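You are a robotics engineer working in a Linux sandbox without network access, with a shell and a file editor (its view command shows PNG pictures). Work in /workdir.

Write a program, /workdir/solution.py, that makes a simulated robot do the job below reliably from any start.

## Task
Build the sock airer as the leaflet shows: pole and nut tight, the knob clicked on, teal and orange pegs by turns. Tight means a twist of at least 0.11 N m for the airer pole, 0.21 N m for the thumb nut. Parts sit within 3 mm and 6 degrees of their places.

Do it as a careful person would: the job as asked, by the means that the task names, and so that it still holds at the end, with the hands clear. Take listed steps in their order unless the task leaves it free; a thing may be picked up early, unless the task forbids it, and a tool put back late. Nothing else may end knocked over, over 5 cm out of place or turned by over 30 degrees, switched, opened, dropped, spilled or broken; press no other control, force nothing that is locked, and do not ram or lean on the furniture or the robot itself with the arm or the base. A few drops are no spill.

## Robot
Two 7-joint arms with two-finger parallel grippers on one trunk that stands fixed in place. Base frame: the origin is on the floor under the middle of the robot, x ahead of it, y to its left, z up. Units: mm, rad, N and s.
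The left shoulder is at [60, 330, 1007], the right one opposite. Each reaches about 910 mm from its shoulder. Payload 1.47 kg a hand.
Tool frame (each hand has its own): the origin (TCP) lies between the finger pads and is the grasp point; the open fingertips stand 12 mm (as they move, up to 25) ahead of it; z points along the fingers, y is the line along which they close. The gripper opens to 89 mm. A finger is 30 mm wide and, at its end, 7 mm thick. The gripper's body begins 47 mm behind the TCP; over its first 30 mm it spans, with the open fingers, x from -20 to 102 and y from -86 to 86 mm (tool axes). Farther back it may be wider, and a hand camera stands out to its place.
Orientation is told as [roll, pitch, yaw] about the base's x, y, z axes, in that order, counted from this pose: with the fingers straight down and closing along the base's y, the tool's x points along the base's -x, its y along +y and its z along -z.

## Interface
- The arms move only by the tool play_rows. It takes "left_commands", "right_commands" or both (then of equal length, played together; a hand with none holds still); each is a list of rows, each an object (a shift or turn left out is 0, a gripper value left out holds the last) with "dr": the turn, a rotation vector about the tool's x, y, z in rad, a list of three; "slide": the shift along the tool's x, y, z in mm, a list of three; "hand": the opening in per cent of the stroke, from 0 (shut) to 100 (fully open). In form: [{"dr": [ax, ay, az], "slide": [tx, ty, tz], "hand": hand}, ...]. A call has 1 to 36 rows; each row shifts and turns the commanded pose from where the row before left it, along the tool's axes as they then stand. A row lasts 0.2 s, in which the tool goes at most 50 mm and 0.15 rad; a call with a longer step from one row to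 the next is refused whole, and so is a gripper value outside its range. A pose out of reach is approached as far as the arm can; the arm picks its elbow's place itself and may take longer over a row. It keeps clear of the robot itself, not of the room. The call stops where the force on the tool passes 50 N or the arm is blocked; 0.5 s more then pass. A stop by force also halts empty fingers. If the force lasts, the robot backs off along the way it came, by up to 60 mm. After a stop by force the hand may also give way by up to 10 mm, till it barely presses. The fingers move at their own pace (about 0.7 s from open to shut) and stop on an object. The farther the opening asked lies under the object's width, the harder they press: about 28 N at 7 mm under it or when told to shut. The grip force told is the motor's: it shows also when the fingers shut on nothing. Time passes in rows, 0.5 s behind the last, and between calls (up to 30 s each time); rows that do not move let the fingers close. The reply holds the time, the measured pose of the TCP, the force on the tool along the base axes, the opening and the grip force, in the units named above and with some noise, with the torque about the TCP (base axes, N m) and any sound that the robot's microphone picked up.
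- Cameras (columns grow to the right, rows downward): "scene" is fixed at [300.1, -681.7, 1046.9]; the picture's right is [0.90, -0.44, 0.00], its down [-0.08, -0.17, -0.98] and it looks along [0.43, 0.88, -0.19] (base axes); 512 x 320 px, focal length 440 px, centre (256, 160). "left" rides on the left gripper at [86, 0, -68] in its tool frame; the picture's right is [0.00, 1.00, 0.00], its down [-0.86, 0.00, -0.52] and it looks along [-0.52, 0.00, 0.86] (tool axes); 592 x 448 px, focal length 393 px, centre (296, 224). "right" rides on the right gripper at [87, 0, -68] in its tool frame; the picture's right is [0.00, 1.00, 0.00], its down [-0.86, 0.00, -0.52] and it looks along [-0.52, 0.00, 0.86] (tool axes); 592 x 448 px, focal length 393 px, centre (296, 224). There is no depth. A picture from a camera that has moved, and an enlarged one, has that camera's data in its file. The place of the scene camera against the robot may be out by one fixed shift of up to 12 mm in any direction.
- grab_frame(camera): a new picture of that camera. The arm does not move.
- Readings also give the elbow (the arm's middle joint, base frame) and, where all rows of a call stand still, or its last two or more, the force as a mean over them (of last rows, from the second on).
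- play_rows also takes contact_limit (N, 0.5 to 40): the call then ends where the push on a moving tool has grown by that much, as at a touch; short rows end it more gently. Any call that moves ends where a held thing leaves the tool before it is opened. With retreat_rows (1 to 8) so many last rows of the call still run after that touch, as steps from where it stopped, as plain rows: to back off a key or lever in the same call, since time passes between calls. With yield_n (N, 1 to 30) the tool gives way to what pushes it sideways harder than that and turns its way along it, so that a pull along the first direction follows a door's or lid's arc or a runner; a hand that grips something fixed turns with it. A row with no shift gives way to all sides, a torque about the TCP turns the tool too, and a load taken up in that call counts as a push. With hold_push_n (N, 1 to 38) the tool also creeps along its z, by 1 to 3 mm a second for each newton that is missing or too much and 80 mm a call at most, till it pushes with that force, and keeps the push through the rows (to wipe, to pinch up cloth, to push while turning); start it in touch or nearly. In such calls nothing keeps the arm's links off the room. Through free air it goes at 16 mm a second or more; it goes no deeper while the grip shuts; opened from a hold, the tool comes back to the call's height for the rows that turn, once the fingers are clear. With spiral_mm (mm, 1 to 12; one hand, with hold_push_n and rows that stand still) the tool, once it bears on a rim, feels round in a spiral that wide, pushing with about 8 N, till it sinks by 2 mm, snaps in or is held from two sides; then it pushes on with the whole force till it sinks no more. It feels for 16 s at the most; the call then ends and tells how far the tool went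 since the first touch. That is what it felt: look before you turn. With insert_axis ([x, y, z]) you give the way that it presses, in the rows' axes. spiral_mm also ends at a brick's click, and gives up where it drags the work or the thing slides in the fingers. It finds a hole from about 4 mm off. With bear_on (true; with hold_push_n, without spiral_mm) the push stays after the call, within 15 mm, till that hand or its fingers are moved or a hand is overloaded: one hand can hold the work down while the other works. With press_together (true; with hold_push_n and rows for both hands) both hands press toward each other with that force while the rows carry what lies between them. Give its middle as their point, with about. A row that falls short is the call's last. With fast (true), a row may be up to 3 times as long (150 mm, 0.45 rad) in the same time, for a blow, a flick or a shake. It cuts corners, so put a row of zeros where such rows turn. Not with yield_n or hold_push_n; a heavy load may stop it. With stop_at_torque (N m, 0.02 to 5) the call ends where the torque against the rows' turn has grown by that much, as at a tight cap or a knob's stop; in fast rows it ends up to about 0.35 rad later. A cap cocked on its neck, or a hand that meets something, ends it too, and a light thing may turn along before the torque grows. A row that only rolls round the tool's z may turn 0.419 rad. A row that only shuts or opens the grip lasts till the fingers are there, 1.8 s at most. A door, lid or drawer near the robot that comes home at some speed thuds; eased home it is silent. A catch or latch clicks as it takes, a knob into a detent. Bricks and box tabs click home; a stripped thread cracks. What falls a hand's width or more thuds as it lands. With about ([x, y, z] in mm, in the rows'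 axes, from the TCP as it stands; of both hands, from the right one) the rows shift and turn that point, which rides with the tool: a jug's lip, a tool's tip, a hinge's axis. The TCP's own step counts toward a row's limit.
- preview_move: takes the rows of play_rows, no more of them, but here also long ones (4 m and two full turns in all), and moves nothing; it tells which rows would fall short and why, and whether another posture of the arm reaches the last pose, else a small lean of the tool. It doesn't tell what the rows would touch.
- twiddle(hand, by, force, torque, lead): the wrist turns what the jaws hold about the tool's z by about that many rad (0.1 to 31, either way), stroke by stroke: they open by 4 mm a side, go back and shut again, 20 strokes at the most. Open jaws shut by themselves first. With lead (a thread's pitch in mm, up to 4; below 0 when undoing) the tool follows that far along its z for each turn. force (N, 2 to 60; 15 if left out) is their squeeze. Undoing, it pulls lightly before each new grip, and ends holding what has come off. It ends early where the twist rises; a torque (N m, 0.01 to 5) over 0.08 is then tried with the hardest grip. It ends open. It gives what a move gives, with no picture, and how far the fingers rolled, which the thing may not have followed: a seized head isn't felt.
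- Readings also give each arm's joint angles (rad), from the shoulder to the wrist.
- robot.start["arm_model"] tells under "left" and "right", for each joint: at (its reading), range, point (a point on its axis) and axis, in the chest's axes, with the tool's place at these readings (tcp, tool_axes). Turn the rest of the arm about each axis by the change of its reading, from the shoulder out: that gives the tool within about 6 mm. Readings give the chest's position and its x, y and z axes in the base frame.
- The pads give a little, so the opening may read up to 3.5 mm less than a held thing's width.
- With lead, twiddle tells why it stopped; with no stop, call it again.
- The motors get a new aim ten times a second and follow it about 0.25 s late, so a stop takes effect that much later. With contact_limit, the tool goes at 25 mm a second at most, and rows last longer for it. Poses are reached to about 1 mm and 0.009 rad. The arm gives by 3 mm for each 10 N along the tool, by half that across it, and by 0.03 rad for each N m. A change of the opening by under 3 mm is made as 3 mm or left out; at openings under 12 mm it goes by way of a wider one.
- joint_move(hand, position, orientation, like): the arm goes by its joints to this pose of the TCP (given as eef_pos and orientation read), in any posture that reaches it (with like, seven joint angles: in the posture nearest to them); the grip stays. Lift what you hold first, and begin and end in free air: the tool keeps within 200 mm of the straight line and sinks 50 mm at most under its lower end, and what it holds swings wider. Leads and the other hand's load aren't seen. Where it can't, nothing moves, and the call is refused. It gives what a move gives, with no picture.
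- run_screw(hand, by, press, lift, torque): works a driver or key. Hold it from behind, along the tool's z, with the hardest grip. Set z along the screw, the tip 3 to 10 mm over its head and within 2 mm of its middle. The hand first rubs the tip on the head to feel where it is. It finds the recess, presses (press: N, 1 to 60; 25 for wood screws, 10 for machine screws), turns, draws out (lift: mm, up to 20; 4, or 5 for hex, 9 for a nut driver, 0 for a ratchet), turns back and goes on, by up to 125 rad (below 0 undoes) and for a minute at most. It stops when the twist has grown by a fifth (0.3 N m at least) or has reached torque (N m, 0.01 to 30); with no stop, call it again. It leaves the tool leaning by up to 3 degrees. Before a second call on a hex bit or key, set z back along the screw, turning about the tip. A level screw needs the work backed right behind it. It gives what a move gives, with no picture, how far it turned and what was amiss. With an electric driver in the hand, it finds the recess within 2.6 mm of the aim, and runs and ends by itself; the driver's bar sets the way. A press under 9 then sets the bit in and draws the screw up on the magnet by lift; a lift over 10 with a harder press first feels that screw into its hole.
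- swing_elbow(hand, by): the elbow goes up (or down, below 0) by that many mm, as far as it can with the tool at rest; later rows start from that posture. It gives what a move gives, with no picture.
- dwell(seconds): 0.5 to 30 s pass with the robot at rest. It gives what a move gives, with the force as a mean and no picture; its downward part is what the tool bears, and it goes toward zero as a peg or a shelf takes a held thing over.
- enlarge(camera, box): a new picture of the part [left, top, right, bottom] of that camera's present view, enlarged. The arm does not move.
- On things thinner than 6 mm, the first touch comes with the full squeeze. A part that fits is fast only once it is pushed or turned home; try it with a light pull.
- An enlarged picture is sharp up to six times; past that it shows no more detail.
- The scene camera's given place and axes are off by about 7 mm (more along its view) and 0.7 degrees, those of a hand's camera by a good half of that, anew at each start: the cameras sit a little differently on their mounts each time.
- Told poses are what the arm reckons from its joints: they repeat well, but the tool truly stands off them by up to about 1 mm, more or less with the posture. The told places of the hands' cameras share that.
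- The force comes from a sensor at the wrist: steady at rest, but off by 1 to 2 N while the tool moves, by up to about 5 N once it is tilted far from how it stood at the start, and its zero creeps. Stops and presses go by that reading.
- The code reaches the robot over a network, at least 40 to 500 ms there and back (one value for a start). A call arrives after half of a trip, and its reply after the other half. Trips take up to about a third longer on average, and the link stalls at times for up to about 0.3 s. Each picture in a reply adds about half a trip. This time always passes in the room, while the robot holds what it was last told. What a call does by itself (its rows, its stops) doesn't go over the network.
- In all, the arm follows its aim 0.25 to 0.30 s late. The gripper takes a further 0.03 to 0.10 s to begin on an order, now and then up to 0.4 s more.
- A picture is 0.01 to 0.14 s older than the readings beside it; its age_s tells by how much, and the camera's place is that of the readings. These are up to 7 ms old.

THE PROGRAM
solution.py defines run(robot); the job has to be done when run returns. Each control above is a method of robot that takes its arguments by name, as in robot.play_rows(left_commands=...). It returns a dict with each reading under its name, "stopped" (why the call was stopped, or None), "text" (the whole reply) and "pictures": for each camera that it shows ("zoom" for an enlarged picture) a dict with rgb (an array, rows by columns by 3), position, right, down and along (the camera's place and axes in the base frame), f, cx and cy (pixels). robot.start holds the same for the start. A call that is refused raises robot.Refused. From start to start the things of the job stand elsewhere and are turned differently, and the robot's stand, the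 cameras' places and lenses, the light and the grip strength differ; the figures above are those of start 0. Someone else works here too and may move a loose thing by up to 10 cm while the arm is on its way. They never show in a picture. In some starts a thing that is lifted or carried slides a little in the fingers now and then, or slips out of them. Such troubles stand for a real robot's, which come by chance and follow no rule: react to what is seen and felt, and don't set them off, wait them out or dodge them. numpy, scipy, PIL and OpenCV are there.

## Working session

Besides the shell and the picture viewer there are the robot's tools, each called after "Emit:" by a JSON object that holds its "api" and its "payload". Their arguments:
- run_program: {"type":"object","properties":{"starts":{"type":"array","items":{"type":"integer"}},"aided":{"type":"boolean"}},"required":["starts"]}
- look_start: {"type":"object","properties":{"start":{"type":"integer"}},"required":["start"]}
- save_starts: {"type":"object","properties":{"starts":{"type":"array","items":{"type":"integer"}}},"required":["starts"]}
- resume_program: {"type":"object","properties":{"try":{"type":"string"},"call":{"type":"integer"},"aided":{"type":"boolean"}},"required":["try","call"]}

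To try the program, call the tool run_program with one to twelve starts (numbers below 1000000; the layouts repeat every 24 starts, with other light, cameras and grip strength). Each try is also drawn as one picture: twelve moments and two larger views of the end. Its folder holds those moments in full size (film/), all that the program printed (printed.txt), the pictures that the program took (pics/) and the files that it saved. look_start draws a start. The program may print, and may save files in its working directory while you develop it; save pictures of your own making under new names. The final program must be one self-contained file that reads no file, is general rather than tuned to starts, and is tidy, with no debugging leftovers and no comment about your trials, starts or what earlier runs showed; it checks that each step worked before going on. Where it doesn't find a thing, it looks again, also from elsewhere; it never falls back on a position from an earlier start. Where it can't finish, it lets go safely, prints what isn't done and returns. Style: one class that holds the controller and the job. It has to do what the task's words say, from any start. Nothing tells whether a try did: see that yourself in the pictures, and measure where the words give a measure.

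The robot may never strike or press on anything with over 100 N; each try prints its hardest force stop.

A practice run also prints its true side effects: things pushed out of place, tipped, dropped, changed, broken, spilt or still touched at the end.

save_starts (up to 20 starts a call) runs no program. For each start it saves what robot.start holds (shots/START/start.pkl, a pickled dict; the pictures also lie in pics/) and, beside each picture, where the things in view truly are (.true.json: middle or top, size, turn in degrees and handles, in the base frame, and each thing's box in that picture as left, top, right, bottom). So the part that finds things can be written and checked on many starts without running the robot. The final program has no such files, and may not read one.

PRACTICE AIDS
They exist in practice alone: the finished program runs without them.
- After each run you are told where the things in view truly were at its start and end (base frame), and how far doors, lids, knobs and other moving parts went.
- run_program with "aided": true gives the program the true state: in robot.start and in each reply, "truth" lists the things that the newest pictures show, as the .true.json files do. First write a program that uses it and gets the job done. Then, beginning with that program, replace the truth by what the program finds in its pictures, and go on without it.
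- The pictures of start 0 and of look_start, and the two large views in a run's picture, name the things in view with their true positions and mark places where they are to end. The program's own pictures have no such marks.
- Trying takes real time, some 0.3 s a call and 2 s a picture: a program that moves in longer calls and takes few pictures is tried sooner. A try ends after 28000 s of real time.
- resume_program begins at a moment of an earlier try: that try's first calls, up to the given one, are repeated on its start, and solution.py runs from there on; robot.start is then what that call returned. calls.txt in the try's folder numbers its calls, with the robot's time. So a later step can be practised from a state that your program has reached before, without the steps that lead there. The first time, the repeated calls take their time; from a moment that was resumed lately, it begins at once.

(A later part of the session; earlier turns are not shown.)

```bash
cd /workdir && wc -l dev/*.py && cat dev/build.sh && cat dev/opts.py
```

```text
   122 dev/base.py
    66 dev/exp.py
    47 dev/lib.py
     1 dev/opts.py
   158 dev/p1_geom.py
   446 dev/p2_vision.py
   161 dev/p2b_stray.py
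   372 dev/p3_control.py
   205 dev/p4_take.py
   199 dev/p5_rescue.py
   269 dev/p6_steps.py
   101 dev/p9_dev.py
     5 dev/sub.py
    48 dev/tloc.py
    77 dev/vis0.py
  2277 total
#!/bin/bash
cd /workdir
cat dev/p1_geom.py dev/p2_vision.py dev/p2b_stray.py dev/p3_control.py dev/p4_take.py dev/p5_rescue.py dev/p6_steps.py > solution.py
if [ "$1" != final ]; then cat dev/p9_dev.py >> solution.py; fi
python3 -c "import ast;ast.parse(open('/workdir/solution.py').read())"
STOP=2;RETRY=True;AFTER=open('/workdir/dev/exp.py').read()
```

```bash
cd /workdir && cat dev/p1_geom.py
```

```text
"""Builds the sock airer: foot, pole, bush, hub, six arms, disc, nut, knob and six pegs."""
from collections import Counter
from contextlib import suppress
from types import SimpleNamespace

import cv2
import numpy as np
from scipy.ndimage import gaussian_filter1d
from scipy.spatial.transform import Rotation

UP = np.array([0.0, 0.0, 1.0])
UPRIGHT = np.eye(3)
HANDS = ("left", "right")
OTHER = {"left": "right", "right": "left"}
TABLE = 740.0

# The arm: shoulder to wrist when stretched, and where the wrist lies from the TCP.
ARM_SPAN, WRIST_BACK, WRIST_ASIDE = 649.0, 247.0, 76.0
PLAIN_POSTURE = [0.0, 0.0, 0.0, 1.5, 0.0, 1.0, 0.0]
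STROKE = 88.8
LOOK_DOWN = 0.544  # with the tool leaning by this, its camera looks straight down
FINGERS_DOWN = np.diag([1.0, -1.0, -1.0])
TOLD_ZERO = np.diag([-1.0, 1.0, -1.0])


# ---------------------------------------------------------------- geometry

def rot(vector):
    return Rotation.from_rotvec(np.asarray(vector, float)).as_matrix()


def rotvec(matrix):
    return Rotation.from_matrix(matrix).as_rotvec()


def yawed(angle):
    return rot(np.multiply.outer(angle, UP))


def unit(vector):
    vector = np.asarray(vector, float)
    return vector / (np.linalg.norm(vector, axis=-1, keepdims=True) + 1e-12)


def toward(angle):
    return np.array([np.cos(angle), np.sin(angle), 0.0])


def bearing(vector):
    return float(np.arctan2(vector[1], vector[0]))


def wrap(angle, period=2 * np.pi):
    return (angle + period / 2) % period - period / 2


def level(point, z):
    return np.array([point[0], point[1], z], float)


def apart(a, b):
    """Distance seen from above."""
    return float(np.hypot(a[0] - b[0], a[1] - b[1]))


def swing(a, b):
    """The shortest turn, as a rotation vector, that takes direction a to direction b."""
    axis = np.cross(a, b)
    return unit(axis) * np.arctan2(np.linalg.norm(axis), np.dot(a, b))


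def attitude(heading, lean=0.0, lean_to=None):
    """Tool axes: fingers down, camera toward heading, then leaning so that the fingers point toward lean_to."""
    lean_to = heading if lean_to is None else lean_to
    return rot(-lean * toward(lean_to + np.pi / 2)) @ yawed(heading) @ FINGERS_DOWN


def heading_and_lean(axes):
    """The heading of tool axes, and their lean as a rotation vector counted from that heading."""
    lean = swing(-UP, axes[:, 2])
    heading = bearing((rot(-lean) @ axes)[:, 0])
    return heading, yawed(-heading) @ lean


def wrist_point(shoulder, position, axes):
    behind = position - WRIST_BACK * axes[:, 2]
    aside = shoulder - behind
    return behind + WRIST_ASIDE * unit(aside - (aside @ axes[:, 2]) * axes[:, 2])


def forearm_gaps(points, shoulder, position, axes):
    """Each point's distance from the wrist and forearm, with room for the elbow's swing."""
    wrist = wrist_point(shoulder, position, axes)
    way = unit(shoulder - wrist)
    along = np.clip((points - wrist) @ way, 0, 400)
    return np.linalg.norm(points - wrist - along[:, None] * way, axis=1) - np.interp(along, [0, 150], [58, 75])


def spare_reach(shoulder, position, axes):
    return ARM_SPAN - np.linalg.norm(wrist_point(shoulder, position, axes) - shoulder)


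def within_reach(shoulder, position, axes, spare=5.0):
    """The position, drawn toward the shoulder as far as the arm needs."""
    while spare_reach(shoulder, position, axes) < spare and apart(position, shoulder) > 300:
        position = position + 2.0 * toward(bearing(shoulder - position))
    return position


def tip_ahead(width):
    """How far the fingertips stand ahead of the TCP at that opening."""
    return np.sqrt(55.0 ** 2 - (width / 2 - 8.9) ** 2) - 29.5


def gripper_boxes(width):
    """The hand with its camera and wrist, as boxes in the tool's axes."""
    tip = tip_ahead(width)
    fingers = [[(-half, half), sorted((side * width / 2, side * (width / 2 + thick))), (tip - end, tip - start)]
               for side in (-1, 1)
               for half, thick, start, end in ((15.5, 7, 0, 12), (15.5, 13, 12, 42), (16, 24, 42, 58), (20, 48, 58, 95))]
    body = [[(-21, 29), (-51, 51), (-80, -44)], [(-38, 38), (-51, 51), (-152, -80)], [(-57, -32), (-18, 18), (-122, -81)],
            [(72, 114), (-22, 22), (-108, -60)], [(37, 82), (-10, 10), (-135, -92)], [(-40, 40), (-40, 40), (-290, -152)]]
    return np.array(fingers + body, float)


def box_cloud(boxes, step):
    """Points all through the boxes."""
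    grids = [np.meshgrid(*(np.linspace(a, b, int(np.ceil((b - a) / step)) + 1) for a, b in box)) for box in boxes]
    return np.vstack([np.stack(grid, -1).reshape(-1, 3) for grid in grids])


def box_gaps(points, origin, axes, boxes):
    """Each point's distance from the nearest of the boxes."""
    local = ((points - origin) @ axes)[:, None]
    outside = np.maximum(np.maximum(boxes[..., 0] - local, local - boxes[..., 1]), 0)
    return np.sqrt(np.einsum("pbk,pbk->pb", outside, outside).min(axis=1))


def lowest(origin, axes, boxes):
    return origin[2] + np.min(boxes * axes[2][:, None], axis=2).sum(axis=1).min()


def screened(eye, points, origin, axes, boxes):
    """Which points the boxes hide from the eye."""
    start, way = (eye - origin) @ axes, ((points - eye) @ axes)[:, None, :, None]
    cuts = (boxes - start[:, None]) / np.where(np.abs(way) < 1e-9, 1e-9, way)
    enter, leave = cuts.min(axis=3).max(axis=2), cuts.max(axis=3).min(axis=2)
    return np.any((enter < leave) & (enter < 0.995) & (leave > 0), axis=1)


def cheapest(options, surcharge):
    """Of pairs (cost, option), the one that costs least together with its surcharge, which is slow to work out."""
    best = np.inf, None
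    for cost, option in sorted(options, key=lambda pair: pair[0]):
        if cost >= best[0]:
            break
        best = min(best, (cost + surcharge(option), option), key=lambda pair: pair[0])
    return best
```

```bash
cd /workdir && cat dev/p2_vision.py dev/p2b_stray.py
```

```text
# ---------------------------------------------------------------- the parts
# A part's origin is the middle of its lowest face (an arm's: the tip of its tenon), z points up.
# An outline is a table of edge samples: point, tangent, outward normal, and the sign of the
# brightness step along the normal (0 where either may occur).

SOCKET, SOCKET_RADIUS, HUB_HEIGHT = 10.5, 20.0, 24.0
ARM_LENGTH, ARM_HEIGHT, TENON = 95.0, 30.0, 18.0
POLE_LENGTH, PEG_SHANK = 186.0, 57.0
PITCH = 1.25
THREAD = {"pole": 3.5, "nut": 7.5}  # how far above its seat a threaded part rests before it is turned
PEGS = ("orange peg", "teal peg")
TWO_FACED = ("bush", "disc")  # the same either way up


def circle(radius, z, count, sign=0, x=0.0):
    a = (np.arange(count) + 0.5) * 2 * np.pi / count
    c, s, o = np.cos(a), np.sin(a), np.zeros(count)
    return np.c_[x + radius * c, radius * s, o + z, -s, c, o, c, s, o, o + sign]


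def segment(a, b, normal, count, sign=0):
    a, b = np.array(a, float), np.array(b, float)
    along = np.linspace(0, 1, count)[:, None]
    return np.c_[a + along * (b - a), np.tile(np.r_[unit(b - a), normal, sign], (count, 1))]


def placed(outline, axes, origin=0.0):
    return np.c_[outline[:, :3] @ axes.T + origin, outline[:, 3:6] @ axes.T, outline[:, 6:9] @ axes.T, outline[:, 9]]


def turned_outline(part, eye):
    """The silhouette of a turned part, and its marked creases, as seen from the point eye."""
    radii, heights = np.array(part.profile, float).T
    rims = [circle(r, z, int(np.clip(5 * r, 32, 90))) for r, z in part.profile + part.bore]
    distance = np.hypot(eye[0], eye[1])
    for (r0, z0), (r1, z1) in zip(part.profile, part.profile[1:]):
        if z1 - z0 > 4 and r0 == r1 and distance > r0:
            count = int((z1 - z0) * distance / np.linalg.norm(eye - z1 * UP) / 1.5) + 2
            for side in (-1, 1):
                out = toward(bearing(eye) + side * np.arccos(r0 / distance))
                rims.append(segment(r0 * out + (z0 + 1) * UP, r0 * out + (z1 - 1) * UP, out, min(count, 30)))
    creases = [circle(r, z, int(np.clip(5 * r, 32, 90)), sign) for r, z, sign in part.creases]
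    is_rim = np.arange(sum(map(len, rims + creases))) < sum(map(len, rims))
    outline = np.vstack(rims + creases)
    points = outline[:, :3]
    hole = max([r for r, _ in part.bore], default=-1.0)

    def pierces(steps):
        probe = points[:, None] + unit(eye - points)[:, None] * steps[:, None]
        r, z = np.hypot(probe[..., 0], probe[..., 1]), probe[..., 2]
        body = (r < np.interp(z, heights, radii) - 0.02) & (z > 0.02) & (z < heights[-1] - 0.02)
        if part.bore:
            body &= (r > hole + 0.02) & ((r > hole + 1) | ((z > part.bore[0][1]) & (z < part.bore[-1][1])))
        return body.any(axis=1)

    in_front = pierces(np.geomspace(0.3, 1.2 * max(heights[-1], 2 * radii.max()), 40))
    return outline[~in_front & ~(is_rim & pierces(-np.geomspace(0.3, 2.0, 4)))]


def hub_outline():
    half, inset = SOCKET / 2, SOCKET / 2 - 1.2
    sides = [segment((s * half, -inset, 0), (s * half, inset, 0), (s, 0, 0), 4, 1) for s in (-1, 1)]
    sides += [segment((-inset, s * half, 0), (inset, s * half, 0), (0, s, 0), 4, 1) for s in (-1, 1)]
    socket = placed(np.vstack(sides), UPRIGHT, np.array([SOCKET_RADIUS, 0, HUB_HEIGHT]))
    rims = [circle(29.5, HUB_HEIGHT, 60), circle(5.5, HUB_HEIGHT, 16, 1)]
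    return np.vstack(rims + [placed(socket, yawed(k * np.pi / 3)) for k in range(6)])


def arm_outline(eye=None):
    """The top of an arm, and its tenon where the eye looks at that end."""
    ring = circle(10.95, ARM_HEIGHT - 0.3, 48, x=ARM_LENGTH)
    edges = [ring[ring[:, 0] > ARM_LENGTH - 8], circle(7.2, ARM_HEIGHT, 32, 1, ARM_LENGTH)]
    edges += [segment((-3, 4.8 * s, ARM_HEIGHT - 0.3), (82, 4.8 * s, ARM_HEIGHT - 0.3), (0, s, 0), 24) for s in (-1, 1)]
    edges.append(segment((-4.7, -3.5, ARM_HEIGHT - 0.3), (-4.7, 3.5, ARM_HEIGHT - 0.3), (-1, 0, 0), 10))
    if eye is not None and eye[0] < -20:
        edges += [segment((-4.8, 4.9 * s, 4), (-4.8, 4.9 * s, ARM_HEIGHT - 2), (0, s, 0), 12) for s in (-1, 1)]
        edges.append(segment((-5, -3.5, 2), (-5, 3.5, 2), (-1, 0, 0), 10))
    return np.vstack(edges)


def tumbled_arm_outline(eye):
    """The edges of an arm as seen from any side."""
    top, side = ARM_HEIGHT - 0.2, 4.8
    corners = np.array([(85, 0, top), (-side, 0, top), (-side, 0, 1), (side, 0, 1), (side, 0, TENON + 0.2), (85, 0, TENON + 0.2)])
    across = np.array([0, side, 0])
    edges = [segment(a + s * across, b + s * across, (0, s, 0), int(np.linalg.norm(b - a) / 4) + 4)[1:-1]
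             for a, b in zip(corners, corners[1:]) for s in (-1, 1)]
    edges += [segment(corner - across, corner + across, UP, 7)[1:-1] for corner in corners[1:4]]
    ring = SimpleNamespace(profile=[(10.9, 0), (10.9, 12)], bore=[(6.5, 0), (6.5, 12)], creases=[])
    centre = np.array([ARM_LENGTH, 0, TENON])
    ring = placed(turned_outline(ring, eye - centre), UPRIGHT, centre)[::2]
    outline = np.vstack(edges + [ring[ring[:, 0] > 86]])
    return outline[~screened(eye, outline[:, :3], 0.0, UPRIGHT, PARTS["arm"].boxes[:2] * 0.97 + 0.3)]


def outline_of(kind, eye, tumbled=False):
    """The edges of a part as seen from the point eye, in the part's axes. A tumbled part may show any side."""
    if kind == "arm":
        return tumbled_arm_outline(eye) if tumbled else arm_outline(eye)
    if kind == "hub" and eye[2] > HUB_HEIGHT + 20 * tumbled:
        return np.vstack([hub_outline(), turned_outline(PARTS[kind], eye)]) if tumbled else hub_outline()
    return turned_outline(PARTS[kind], eye)


def spots(radius, z, count=8, x=0.0):
    return circle(radius, z, count, x=x)[:, :3]


def turned_part(profile, bore=(), creases=(), **facts):
    """A part of revolution. shell: points all over it; boxes: boxes that hold it."""
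    steps = list(zip(profile, profile[1:] + [(0.0, profile[-1][1])]))
    shell = [spots(r, z, int(r) + 4) for a, b in steps
             for r, z in np.linspace(a, b, int(np.hypot(a[0] - b[0], a[1] - b[1]) / 7) + 1, endpoint=False)]
    boxes = [[(-r * c, r * c), (-r * s, r * s), (a[1], b[1])] for a, b in steps if b[1] - a[1] > 0.3
             for r in [max(a[0], b[0])] for c, s in ((1, 0.42), (0.8, 0.8), (0.42, 1))]
    return SimpleNamespace(profile=list(profile), bore=list(bore), creases=list(creases), height=profile[-1][1],
                           radius=max(r for r, _ in profile), shell=np.vstack(shell), boxes=np.array(boxes), **facts)


def peg_part(colour):
    return turned_part([(4.5, 0), (5.6, 2), (5.6, 56.9), (7.2, 57), (9, 58.6), (9, 69.6), (7.4, 73.6)],
                       creases=[(7.4, 73.6, 0)], count=3, rest=744.0, colour=colour, paint=spots(4, 73.6),
                       template=circle(9, 66, 24), width=18.0, play=10.0, bite=60.0, leans=(0.55, 0.7, 0.4, 0.85))


# count, rest: how many there are, and the height of their origin as they are laid out.
# colour, paint, template: the colour seen at the paint points, and the edges to search for.
# width, play, bite, leans: the width in the jaws, how much wider they open, the height at which
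# the fingers end, and the leans of the tool that suit, best first.
PARTS = {
    "foot": turned_part(
        [(68, 0), (70, 2), (70, 9), (9, 17.9), (4, 18), (4, 30.5), (3, 32)], creases=[(3, 32, 0)],
        count=1, rest=TABLE, colour="white", paint=spots(59, 11, 13), template=circle(70, 8, 60),
        width=8.0, play=28.0, bite=20.5, leans=(0.0, 0.2, 0.4, 0.6)),
    "pole": turned_part(
        [(9, 0), (9, 104), (5, 104.01), (5, 159.3), (4, 160), (4, 184.5), (3, POLE_LENGTH)],
        creases=[(3, POLE_LENGTH, 0)], count=1, rest=748.0, colour="white",
        paint=np.outer(np.arange(15, 100, 12), UP),
        template=np.vstack([segment((0, r * s, a), (0, r * s, b), (0, s, 0), n) for s in (-1, 1)
                            for r, a, b, n in ((9, 4, 100, 16), (5, 125, 158, 4))]
                           + [np.roll(circle(9, 0, 24), 5, axis=0)[:10]]),
        width=10.0, play=26.0, bite=120.0, leans=(0.65, 0.8, 0.9, 1.0)),
    "bush": turned_part(
        [(15.5, 0), (16, 0.5), (16, 9.5), (15.5, 10)], bore=[(5.5, 1), (5.5, 9)],
        count=1, rest=748.0, colour="dark", paint=spots(11, 10),
        template=np.vstack([circle(16, 9.5, 36), circle(6, 10, 8)]),
        width=32.0, play=14.0, bite=2.2, leans=(0.75, 0.6, 0.9, 1.0)),
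    "hub": turned_part(
        [(29.5, 0), (29.5, HUB_HEIGHT)], count=1, rest=TABLE, colour="wood", paint=spots(11, HUB_HEIGHT),
        template=hub_outline()[::2], width=59.0, play=14.0, bite=4.0, leans=(0.6, 0.75, 0.45, 0.9)),
    "arm": SimpleNamespace(
        count=6, rest=747.0, colour="wood", paint=np.array([[x, 0, ARM_HEIGHT] for x in range(0, 85, 12)], float),
        template=arm_outline()[::2], width=10.0, play=14.0, bite=20.0, leans=(0.0,), height=ARM_HEIGHT, radius=11.0,
        shell=np.vstack([[(x, y, z) for x in np.arange(-5, 86, 6) for y in (-5, 5) for z in (TENON, ARM_HEIGHT)],
                         spots(11, ARM_HEIGHT, 12, ARM_LENGTH), spots(11, TENON, 12, ARM_LENGTH), spots(7, 0, 4)]),
        boxes=np.array([[(-5, 85), (-5, 5), (TENON, ARM_HEIGHT)], [(-5, 5), (-5, 5), (0, TENON)],
                        [(84, 106), (-11, 11), (TENON, ARM_HEIGHT)]])),
    "disc": turned_part(
        [(25.2, 0), (26, 0.8), (26, 9.2), (25.2, 10)], bore=[(5.5, 1), (5.5, 9)], creases=[(6.5, 10, 0)],
        count=1, rest=748.0, colour="white", paint=spots(16, 10),
        template=np.vstack([circle(26, 9.5, 36), circle(5.7, 9, 12)]),
        width=52.0, play=14.0, bite=2.2, leans=(0.75, 0.6, 0.9, 1.0)),
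    "nut": turned_part(
        [(8, 0), (8, 4.59), (14.9, 4.6), (14.9, 13.4), (14.3, 14)], bore=[(4.3, 0), (4.3, 14)],
        count=1, rest=TABLE, colour="brass", paint=spots(9, 14),
        template=np.vstack([circle(14.8, 14, 28), circle(4.3, 14, 12)]),
        width=30.5, play=14.0, bite=3.0, leans=(0.6, 0.75, 0.45, 0.9)),
    "knob": turned_part(
        [(8.6, 0), (8.6, 8.5), (11.2, 12), (12.2, 18), (12, 23.3), (8.4, 28), (3, 30.3)],
        count=1, rest=TABLE, colour="red", paint=spots(7, 20), template=circle(12.3, 20, 28),
        width=24.4, play=14.0, bite=7.0, leans=(0.3, 0.45, 0.15, 0.6, 0.75)),
    "teal peg": peg_part("teal"),
    "orange peg": peg_part("orange"),
}

# The height of each part's origin in the finished airer.
SEAT = {"foot": TABLE, "pole": 758.0, "bush": 863.0, "hub": 873.0, "arm": 879.0, "disc": 909.0, "nut": 919.0,
        "knob": 935.0, "teal peg": 909.0 - PEG_SHANK, "orange peg": 909.0 - PEG_SHANK}
POLE_TIP = SEAT["pole"] + POLE_LENGTH

# The rack, the block and the tray: boxes about the middle of the parts on them, x along their row.
SUPPORTS = {
    ("arm",): [[(-124, 124), (13, 21), (-1, 18)], [(-124, 124), (70.5, 78.5), (-1, 18)], [(-118, 118), (-10, 78), (-7, -1)]],
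    PEGS: [[(-60, 60), (-36, 36), (-4, 32)]],
    ("pole", "bush", "disc"): [[(-94, 94), (-35, 35), (-8, 0)], [(62, 68), (-3, 3), (0, 14)]],
}


def grasp(kind, lean):
    """The tool's position and axes, in the part's axes, as it holds the part."""
    part = PARTS[kind]
    tip = tip_ahead(part.width)
    if kind == "arm":
        return np.array([26.0, 0.0, part.bite + tip]), attitude(np.pi)
    axes = attitude(0.0, lean)
    on_axis, corner = axes @ [-15.5 * min(1.0, lean / 0.75), 0, tip], axes @ [-15.5, 0, tip]
    return np.array([-on_axis[0], 0.0, part.bite - corner[2]]), axes


# ---------------------------------------------------------------- pictures

def make_view(picture, mount, fingers=None):
    """A picture with its camera and the hand in it; mount is the camera's true shift and turn from the told place."""
    u, _, vt = np.linalg.svd(np.array([picture["right"], picture["down"], picture["along"]], float).T)
    axes = u @ vt
    return SimpleNamespace(image=cv2.GaussianBlur(np.asarray(picture["rgb"], np.float32), (0, 0), 0.8),
                           position=np.asarray(picture["position"], float) + axes @ mount[:3],
                           axes=axes @ rot(mount[3:]), focal=float(picture["f"]),
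                           centre=np.array([picture["cx"], picture["cy"]], float), fingers=fingers, maps={})


def project(view, points):
    local = (np.asarray(points, float) - view.position) @ view.axes
    return view.centre + view.focal * local[..., :2] / np.maximum(local[..., 2:], 1e-3)


def on_level(view, pixels, z):
    flat = (np.asarray(pixels, float) - view.centre) / view.focal
    sight = np.concatenate([flat, np.ones_like(flat[..., :1])], axis=-1) @ view.axes.T
    return view.position + sight * (z - view.position[2]) / sight[..., 2:]


def in_picture(view, pixels, margin=3.0):
    height, width = view.image.shape[:2]
    return np.all((pixels > margin) & (pixels < [width - margin, height - margin]), axis=-1)


def pixel_size(view, point):
    """Millimetres a pixel at that point."""
    return float((np.asarray(point) - view.position) @ view.axes[:, 2]) / view.focal


def sample(image, pixels):
    shape, count = pixels.shape[:-1], pixels.size // 2
    grid = np.zeros((count // 1000 + 1, 1000, 2), np.float32)
    grid.reshape(-1, 2)[:count] = np.clip(pixels.reshape(-1, 2) - 0.5, -9, 9999)
    values = cv2.remap(image, grid, None, cv2.INTER_LINEAR, borderMode=cv2.BORDER_CONSTANT)
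    return values.reshape((-1,) + image.shape[2:])[:count].reshape(shape + image.shape[2:])


def colour_map(view, colour):
    """How well each pixel fits a named colour, from 0 to 1."""
    if colour not in view.maps:
        def over(values, low, high):
            return np.clip((values - low) / (high - low), 0, 1)

        logs = np.log(view.image + 6)
        red, blue, green = logs[..., 0] - logs[..., 1], logs[..., 2] - logs[..., 1], view.image[..., 1]
        neutral = over(np.abs(red), 0.24, 0.15) * over(blue, 0.17, 0.09) * over(blue, -0.3, -0.2)
        view.maps[colour] = np.asarray({
            "white": lambda: neutral * over(green, 55, 80),
            "dark": lambda: over(np.abs(red), 0.3, 0.18) * over(np.abs(blue), 0.3, 0.18) * over(green, 150, 110),
            "wood": lambda: over(red - blue, 0.1, 0.22) * over(red, 0.48, 0.38) * over(green, 45, 70),
            "brass": lambda: np.maximum(over(blue, -0.2, -0.4) * over(red, 0.48, 0.36),
                                        over(green, 170, 210) * over(blue, 0.08, 0.02) * over(red, 0.3, 0.2)),
            "red": lambda: over(red, 0.35, 0.6) * over(blue, -0.3, -0.15),
            "orange": lambda: over(red + over(green, 150, 230) * 0.3, 0.3, 0.45) * over(blue, -0.3, -0.5),
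            "teal": lambda: over(red, -0.3, -0.5) * over(blue, 0.24, 0.14),
        }[colour](), np.float32)
    return view.maps[colour]


def direction_map(view, blur):
    """Edge directions as doubled angles, of length near 1 on clear edges and near 0 elsewhere."""
    key = round(blur, 1)
    if key not in view.maps:
        logs = cv2.GaussianBlur(np.log(view.image + 10), (0, 0), blur)
        gx, gy = (cv2.Sobel(logs, cv2.CV_32F, *order, scale=(blur + 0.8) / 8) for order in ((1, 0), (0, 1)))
< truncated lines 271-344 >
... order=1)
    strength = np.linalg.norm(slope, axis=2) / np.sqrt(3) * (outline[:, 9:] * slope.sum(2) >= 0)
    peak = (strength >= np.roll(strength, 1, 1)) & (strength >= np.roll(strength, -1, 1)) & (np.abs(offsets) <= span)
    best = np.clip((strength * peak * (1 - 0.6 * (offsets / span) ** 2)).argmax(1), 1, len(offsets) - 2)
    rows = np.arange(len(best))
    a, b, c = (strength[rows, best + k] for k in (-1, 0, 1))
    offset = offsets[best] + 0.5 * np.clip(0.5 * (a - c) / np.minimum(a - 2 * b + c, -1e-6), -1, 1)
    pixels = at + across * offset[:, None]
    inside = in_picture(view, at) & in_picture(view, pixels, 5)
    clear = inside & peak[rows, best] & (b > 1.0 + 0.012 * profile[rows, best].mean(1))
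    return SimpleNamespace(pixels=pixels, across=across, size=size, inside=inside, clear=clear)


def edge_errors(view, points, edges):
    return (np.sum((project(view, points) - edges.pixels) * edges.across, 1) * edges.size)[edges.clear]


def solve(errors, spread, tolerance, start=None, rounds=4):
    """Robust least squares for unknowns that are expected within spread of zero (0: fixed)."""
    spread = np.asarray(spread, float)
    free = np.flatnonzero(spread)
    x = np.zeros(len(spread)) if start is None else start.copy()
    for _ in range(rounds):
        r = errors(x)
        if not len(r):
            break
        jacobian = np.stack([(errors(x + 1e-4 * spread * (np.arange(len(x)) == i)) - r) / 1e-4 for i in free], 1)
        weight = 1 / (1 + (r / tolerance) ** 2) ** 2 / 0.2 ** 2
        normal = jacobian.T @ (jacobian * weight[:, None]) + np.eye(len(free))
        x[free] -= spread[free] * np.linalg.solve(normal, jacobian.T @ (weight * r) + x[free] / spread[free])
    return x


def fit(views, kind, place, axes, search, spread, frame=UPRIGHT, pivot=None, bodies=(), tumbled=False):
    """Finds a part near a pose and moves its outline onto the edges in the pictures.

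    search and spread are shifts along and turns about the axes of frame: how far to search,
    and how far the pose may then still change. The bodies may hide some of the part.
    """
    pivot = place if pivot is None else pivot

    def pose(x):
        turn = rot(x[..., 3:] @ frame.T)
        return pivot + turn @ (place - pivot) + x[..., :3] @ frame.T, turn @ axes

    def visible(x):
        p, r = pose(x)
        seen = []
        for view in views:
            outline = outline_of(kind, r.T @ (view.position - p), tumbled)
            points = outline[:, :3] @ r.T + p
            hidden = [screened(view.position, points + (2.0 if tumbled else 0.3) * UP, *body) for body in [view.fingers, *bodies]]
            outline = outline[in_picture(view, project(view, points)) & ~np.any(hidden, axis=0)]
            seen += [SimpleNamespace(view=view, outline=outline)] if len(outline) >= 12 else []
        return seen

    def errors(x):
        p, r = pose(x)
        return np.concatenate([edge_errors(s.view, s.outline[:, :3] @ r.T + p, s.edges) for s in seen])

    nothing = SimpleNamespace(place=place, axes=axes, support=0.0, count=0)
    seen = visible(np.zeros(6))
    if not seen:
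        return nothing
    lever = np.percentile(np.linalg.norm(seen[0].outline[:, :3] @ axes.T + place - pivot, axis=1), 90)
    step = max(0.8, 0.12 * max(search[:3]), (3 if tumbled else 2) * max(pixel_size(s.view, pivot) for s in seen))
    steps = np.repeat([step, 1.3 * step / lever], 3)
    ranges = [np.arange(-np.floor(half / s), np.floor(half / s) + 0.5) * s for half, s in zip(search, steps)]
    trials = np.stack(np.meshgrid(*ranges), axis=-1).reshape(-1, 6)
    scores = np.mean([match(s.view, s.outline[::len(s.outline) // 90 + 1], *pose(trials), step) for s in seen], axis=0)
    x = trials[np.argmax(scores - 0.03 * np.linalg.norm(trials / (np.asarray(search) + 1e-9), axis=1))]
    for reach in (3.0, 2.5, 2.0, 1.5, 1.2) if tumbled else (1.3 * step, 0.8 * step, 0.5, 0.35):
        seen = visible(x)
        if not seen:
            return nothing
        for s in seen:
            s.edges = find_edges(s.view, placed(s.outline, *pose(x)[::-1]), reach)
        size = max(np.median(s.edges.size) for s in seen)
        x = solve(errors, spread, max(0.6 * reach, 0.8 * size), x)
    close = np.sum(np.abs(errors(x)) < max(0.8 if tumbled else 0.25, 0.7 * size))
    count = sum(len(s.outline) for s in seen)
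    place, axes = pose(x)
    return SimpleNamespace(place=place, axes=axes, support=close / count, count=count, seen=seen)


def fit_mount(sightings):
    """A camera's true shift and turn, from fits of the hub in pictures that were taken as told."""
    yaws = [bearing(found.axes[:, 0]) for found in sightings]
    yaws = [yaw - wrap(yaw - yaws[0], np.pi / 3) for yaw in yaws]

    def errors(x):
        return np.concatenate([
            edge_errors(SimpleNamespace(position=s.view.position + s.view.axes @ x[:3], axes=s.view.axes @ rot(x[3:6]),
                                        focal=s.view.focal, centre=s.view.centre),
                        s.outline[:, :3] @ yawed(yaw + x[9]).T + level(sightings[0].place, TABLE) + x[6:9], s.edges)
            for found, yaw in zip(sightings, yaws) for s in found.seen])

    spread = [8, 8, 15, 0.02, 0.02, 0.02, 20, 20, 0.1, 0.1]
    x = None
    for tolerance in (30, 3, 0.5):
        x = solve(errors, spread, tolerance, x)
    return x[:6], float(np.percentile(np.abs(errors(x)), 85))



# ---------------------------------------------------------------- parts that lie anyhow
# A skin is a table of surface samples: a point, and its normal times the area that it stands for.

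def turned_skin(profile, count, x=0.0):
    """The skin of what a line of (radius, height) sweeps out round z."""
    a, b = np.array(profile[:-1], float), np.array(profile[1:], float)
    areas = np.r_[0, np.cumsum(np.pi * (a + b)[:, 0] * np.linalg.norm(b - a, axis=1))]
    piece, share = np.divmod(np.interp((np.arange(count) + 0.5) / count * areas[-1], areas, np.arange(len(areas))), 1)
    a, b, out = a[piece.astype(int)], b[piece.astype(int)], yawed(2.4 * np.arange(count))[:, :, 0]
    (r, z), (dr, dz) = (a + share[:, None] * (b - a)).T[..., None], unit(b - a).T[..., None]
    return np.c_[r * out + z * UP + [x, 0, 0], (dz * out - dr * UP) * areas[-1] / count]


def beam_skin(start, end, across, count):
    """The skin of a beam's four sides; across holds its two half widths as vectors."""
    k, (u, v) = np.arange(count)[:, None], np.array(across, float)
    normal, aside = np.where(k % 2, u, v) * np.where(k % 4 < 2, 1, -1), np.where(k % 2, v, u)
    points = np.array(start) + (k + 0.5) / count * np.subtract(end, start) + normal + aside * (k * 0.618 % 1 * 2 - 1)
    return np.c_[points, unit(normal) * np.linalg.norm(aside, axis=1)[:, None] * 8 * np.linalg.norm(np.subtract(end, start)) / count]


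def coats(kind):
    """A part's colours, each with the skin that has it."""
    part = PARTS[kind]
    if kind == "arm":
        ring = [(6.5, TENON), (11, TENON), (11, ARM_HEIGHT), (6.5, ARM_HEIGHT)]
        return [("wood", np.vstack([beam_skin((-5, 0, 24), (85, 0, 24), [(0, 5, 0), (0, 0, 6)], 60),
                                    beam_skin((0, 0, 0), (0, 0, TENON), [(0, 5, 0), (5, 0, 0)], 20),
                                    turned_skin(ring, 34, ARM_LENGTH)]))]
    profile = [(r, z) for r, z in part.profile if z <= 104]
    hole = part.bore[0][0] if part.bore else 0.0
    profile = [(hole, 0.0)] + profile + [(hole, profile[-1][1])]
    if kind in PEGS:
        return [(part.colour, turned_skin(profile[3:], 34)), ("wood", turned_skin(profile[:4], 34))]
    return [(part.colour, turned_skin(profile, 89))]


def middle_of(kind):
    """The middle of a part's main colour."""
    return coats(kind)[0][1][:, :3].mean(0)


def covered(view, bodies):
    """Where the bodies, each given as origin, axes and boxes, appear in a picture."""
    mask = np.zeros(view.image.shape[:2], np.uint8)
    for origin, axes, boxes in bodies:
        for box in boxes + [-1.5, 1.5]:
            corners = box_cloud([box], np.ptp(box, axis=1).max()) @ axes.T + origin
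            if np.min((corners - view.position) @ view.axes[:, 2]) > 10:
                cv2.fillConvexPoly(mask, cv2.convexHull(np.int32(project(view, corners))), 1)
    return mask > 0


def evidence(view, colour, radius, known):
    """Above 0 where a patch of that colour and about that radius stands out, below 0 where none does, 0 on known things."""
    span = radius / pixel_size(view, on_level(view, view.centre, TABLE))
    weights = {"wood": (2, 0.7, 0), "white": (3.5, 0, 0), "dark": (0, 0, -2.5), "teal": (-3, 3, 0)}.get(colour, (1, 0.5, -1.5))
    contrast = cv2.morphologyEx(np.log(view.image + 8) @ np.float32(weights), cv2.MORPH_TOPHAT, np.ones((2 * int(span) + 1,) * 2))
    paint = colour_map(view, colour) * np.clip(contrast - 0.3, 0, 1) * ~covered(view, [b for c, b in known if c == colour])
    crowded = np.clip(2.5 * cv2.GaussianBlur(paint, (0, 0), 2 * span) - 0.9, 0, 1)
    standing_out = 2 * paint * (1 - crowded) - 1
    unseen = covered(view, [body for _, body in known] + [view.fingers])
    return cv2.GaussianBlur(np.where(unseen, np.maximum(standing_out, 0), standing_out), (0, 0), 1.0)


def seek(views, kind, seeds, known):
    """Distinct poses with their middles near the seeds, in which a part covers most of its colours in the views."""
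    skins, middle = coats(kind), middle_of(kind)
    maps = {colour: [evidence(view, colour, PARTS[kind].radius, known) for view in views] for colour, _ in skins}
    chance = np.random.default_rng(0)

    def worth(middles, axes):
        total = 0.0
        for colour, skin in skins:
            points = middles[:, None] + (skin[:, :3] - middle) @ axes.transpose(0, 2, 1)
            facing = [np.abs(np.einsum("pji,pj->pi", axes, unit(view.position - middles)) @ skin[:, 3:].T) for view in views]
            seen = sum(np.sum(sample(field, project(view, points)) * weights, 1)
                       for view, field, weights in zip(views, maps[colour], facing))
            sunk = np.maximum(TABLE - 1 - points[..., 2].min(1), 0)
            total = total + 2 * seen / np.linalg.norm(skin[:, 3:], axis=1).sum() - 0.15 * sunk
        return total / len(skins)

    painted = sum(sample(field, project(view, seeds)) for view, field in zip(views, maps[skins[0][0]]))
    middles = np.repeat(seeds[np.argsort(-painted)[:1000]], 20, axis=0)
    axes = Rotation.from_quat(chance.normal(size=(len(middles), 4))).as_matrix()
    long, lever = (np.array([1.0, 0, 0]), 40.0) if kind == "arm" else (UP, max(PARTS[kind].height / 2, 15.0))
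    for stride in np.geomspace(4.0, 0.5, 14):
        scores = worth(middles, axes)
        order = np.argsort(-scores)
        cells = np.round(np.c_[middles / 20, 1.5 * axes @ long, 1.2 * axes[:, :, 2]])[order]
        order = order[np.sort(np.unique(cells, axis=0, return_index=True)[1])[:int(40 * stride) + 20]]
        poses = [(scores[k], middles[k], axes[k]) for k in order]
        parents = np.resize(order, 2500)
        noise = chance.normal(size=(len(parents), 7)) * stride * (np.arange(len(parents)) >= len(order))[:, None]
        middles = middles[parents] + 0.7 * noise[:, :3]
        axes = axes[parents] @ rot(noise[:, 3:6] / lever + 0.25 * noise[:, 6:] * long)
    return poses


def fit_tumbled(views, kind, poses, known):
    """Fits a part's edges from the best of the poses, also turned over and upright, and gives the best fit."""
    middle = middle_of(kind)
    starts = [(pivot, axes) for _, pivot, axes in poses[:6]]
    if kind != "arm":
        starts += [(poses[0][1], axes @ over) for axes in (poses[0][2], UPRIGHT) for over in (UPRIGHT, FINGERS_DOWN)]
    bodies = [body for _, body in known if apart(body[0], poses[0][1]) < 300]
    fits = [fit(views, kind, pivot - axes @ middle, axes, [2, 2, 3, 0.3 * (kind == "arm"), 0, 0.55 * (kind == "hub")],
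                [5, 5, 5, 0.2, 0.2, 0.2 * (kind in ("hub", "arm"))], axes, pivot, bodies, tumbled=True) for pivot, axes in starts]

    def merit(found):
        sunk = max(TABLE - 1 - (PARTS[kind].shell @ found.axes[2]).min() - found.place[2], 0)
        return (found.support - 0.5 - 0.03 * sunk) * found.count if found.count else -np.inf

    return max(fits, key=merit)


def holds(kind):
    """Where the jaws can close on a part: a point, the line of closing and the width, in the part's axes."""
    part, (_, y, z) = PARTS[kind], UPRIGHT
    if kind == "arm":
        bar = [(np.array([x, 0, 24.0]), line, width) for x in (12, 26, 40, 54, 68) for line, width in ((y, 10.0), (z, 12.0))]
        return bar + [(np.array([ARM_LENGTH, 0, 24.0]), z, 12.0)]
    rings = [(16, 11.2), (28, 11.2), (65, 18.0)] if kind in PEGS else {
        "pole": [(35, 18.0), (65, 18.0), (88, 18.0)], "nut": [(9.3, part.width)], "knob": [(19, part.width)]}.get(
        kind, [(part.height / 2, part.width)])
    ends = [(part.height / 2 * z, z, part.height)] if part.height < STROKE - 10 else []
    return [(height * z, toward(yaw), width) for height, width in rings for yaw in np.arange(12) * np.pi / 12] + ends


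def pinches(thing, floor):
    """Tool poses that hold a thing as it lies and stay above floor, as (cost, point held, position, axes, width)."""
    for point, line, width in holds(thing.kind):
        site, line = thing.place + thing.axes @ point, thing.axes @ line
        boxes, down = gripper_boxes(width + 5), unit(line[2] * line - UP)
        for lean in np.arange(-1.2, 1.21, 0.15) if abs(line[2]) < 0.45 else ():
            along = rot(lean * line) @ down
            for across in (line, -line):
                axes = np.c_[np.cross(across, along), across, along]
                for rank, (aside, depth) in enumerate(((0, 8), (0, 5.5), (0, 3.5), (8, 3.5), (-8, 3.5), (13, 2.5), (-13, 2.5))):
                    position = site + axes @ [aside, 0, depth - tip_ahead(width)]
                    if lowest(position, axes, boxes[:2]) > floor + 1.2 and lowest(position, axes, boxes[8:]) > TABLE + 5:
                        yield (lean / 0.6) ** 2 + (line[2] / 0.2) ** 2 + 0.6 * rank, point, position, axes, width


def rests(kind, offset, turn, width):
    """Ways to lay down a part that the tool holds at offset and turn, as (cost, part's axes, height of its origin)."""
    over = unit([1e-3, 0, -1])
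    if kind == "arm":
        ups = [(6, unit([-0.178, 0, 1])), (12, over), (12, UPRIGHT[1]), (12, -UPRIGHT[1])]
    else:
        ups = [(12, unit(level(-turn[:, 2], 0) + [1e-3, 0, 0]))]
        if PARTS[kind].height < 40:
            ups += [(0, UP), (0 if kind in TWO_FACED else 30, over)]
    for cost, up in ups:
        axes = rot(swing(up, UP))
        height = TABLE - np.min(PARTS[kind].shell @ up)
        drop = max(TABLE + 1 - lowest(axes @ offset + height * UP, axes @ turn, gripper_boxes(width)), 0)
        lean = np.arccos(np.clip(-turn[:, 2] @ up, -1, 1))
        yield cost + drop ** 2 + (lean / 0.6) ** 2 + (np.inf if lean > 1.25 else 0), axes, height + drop
```

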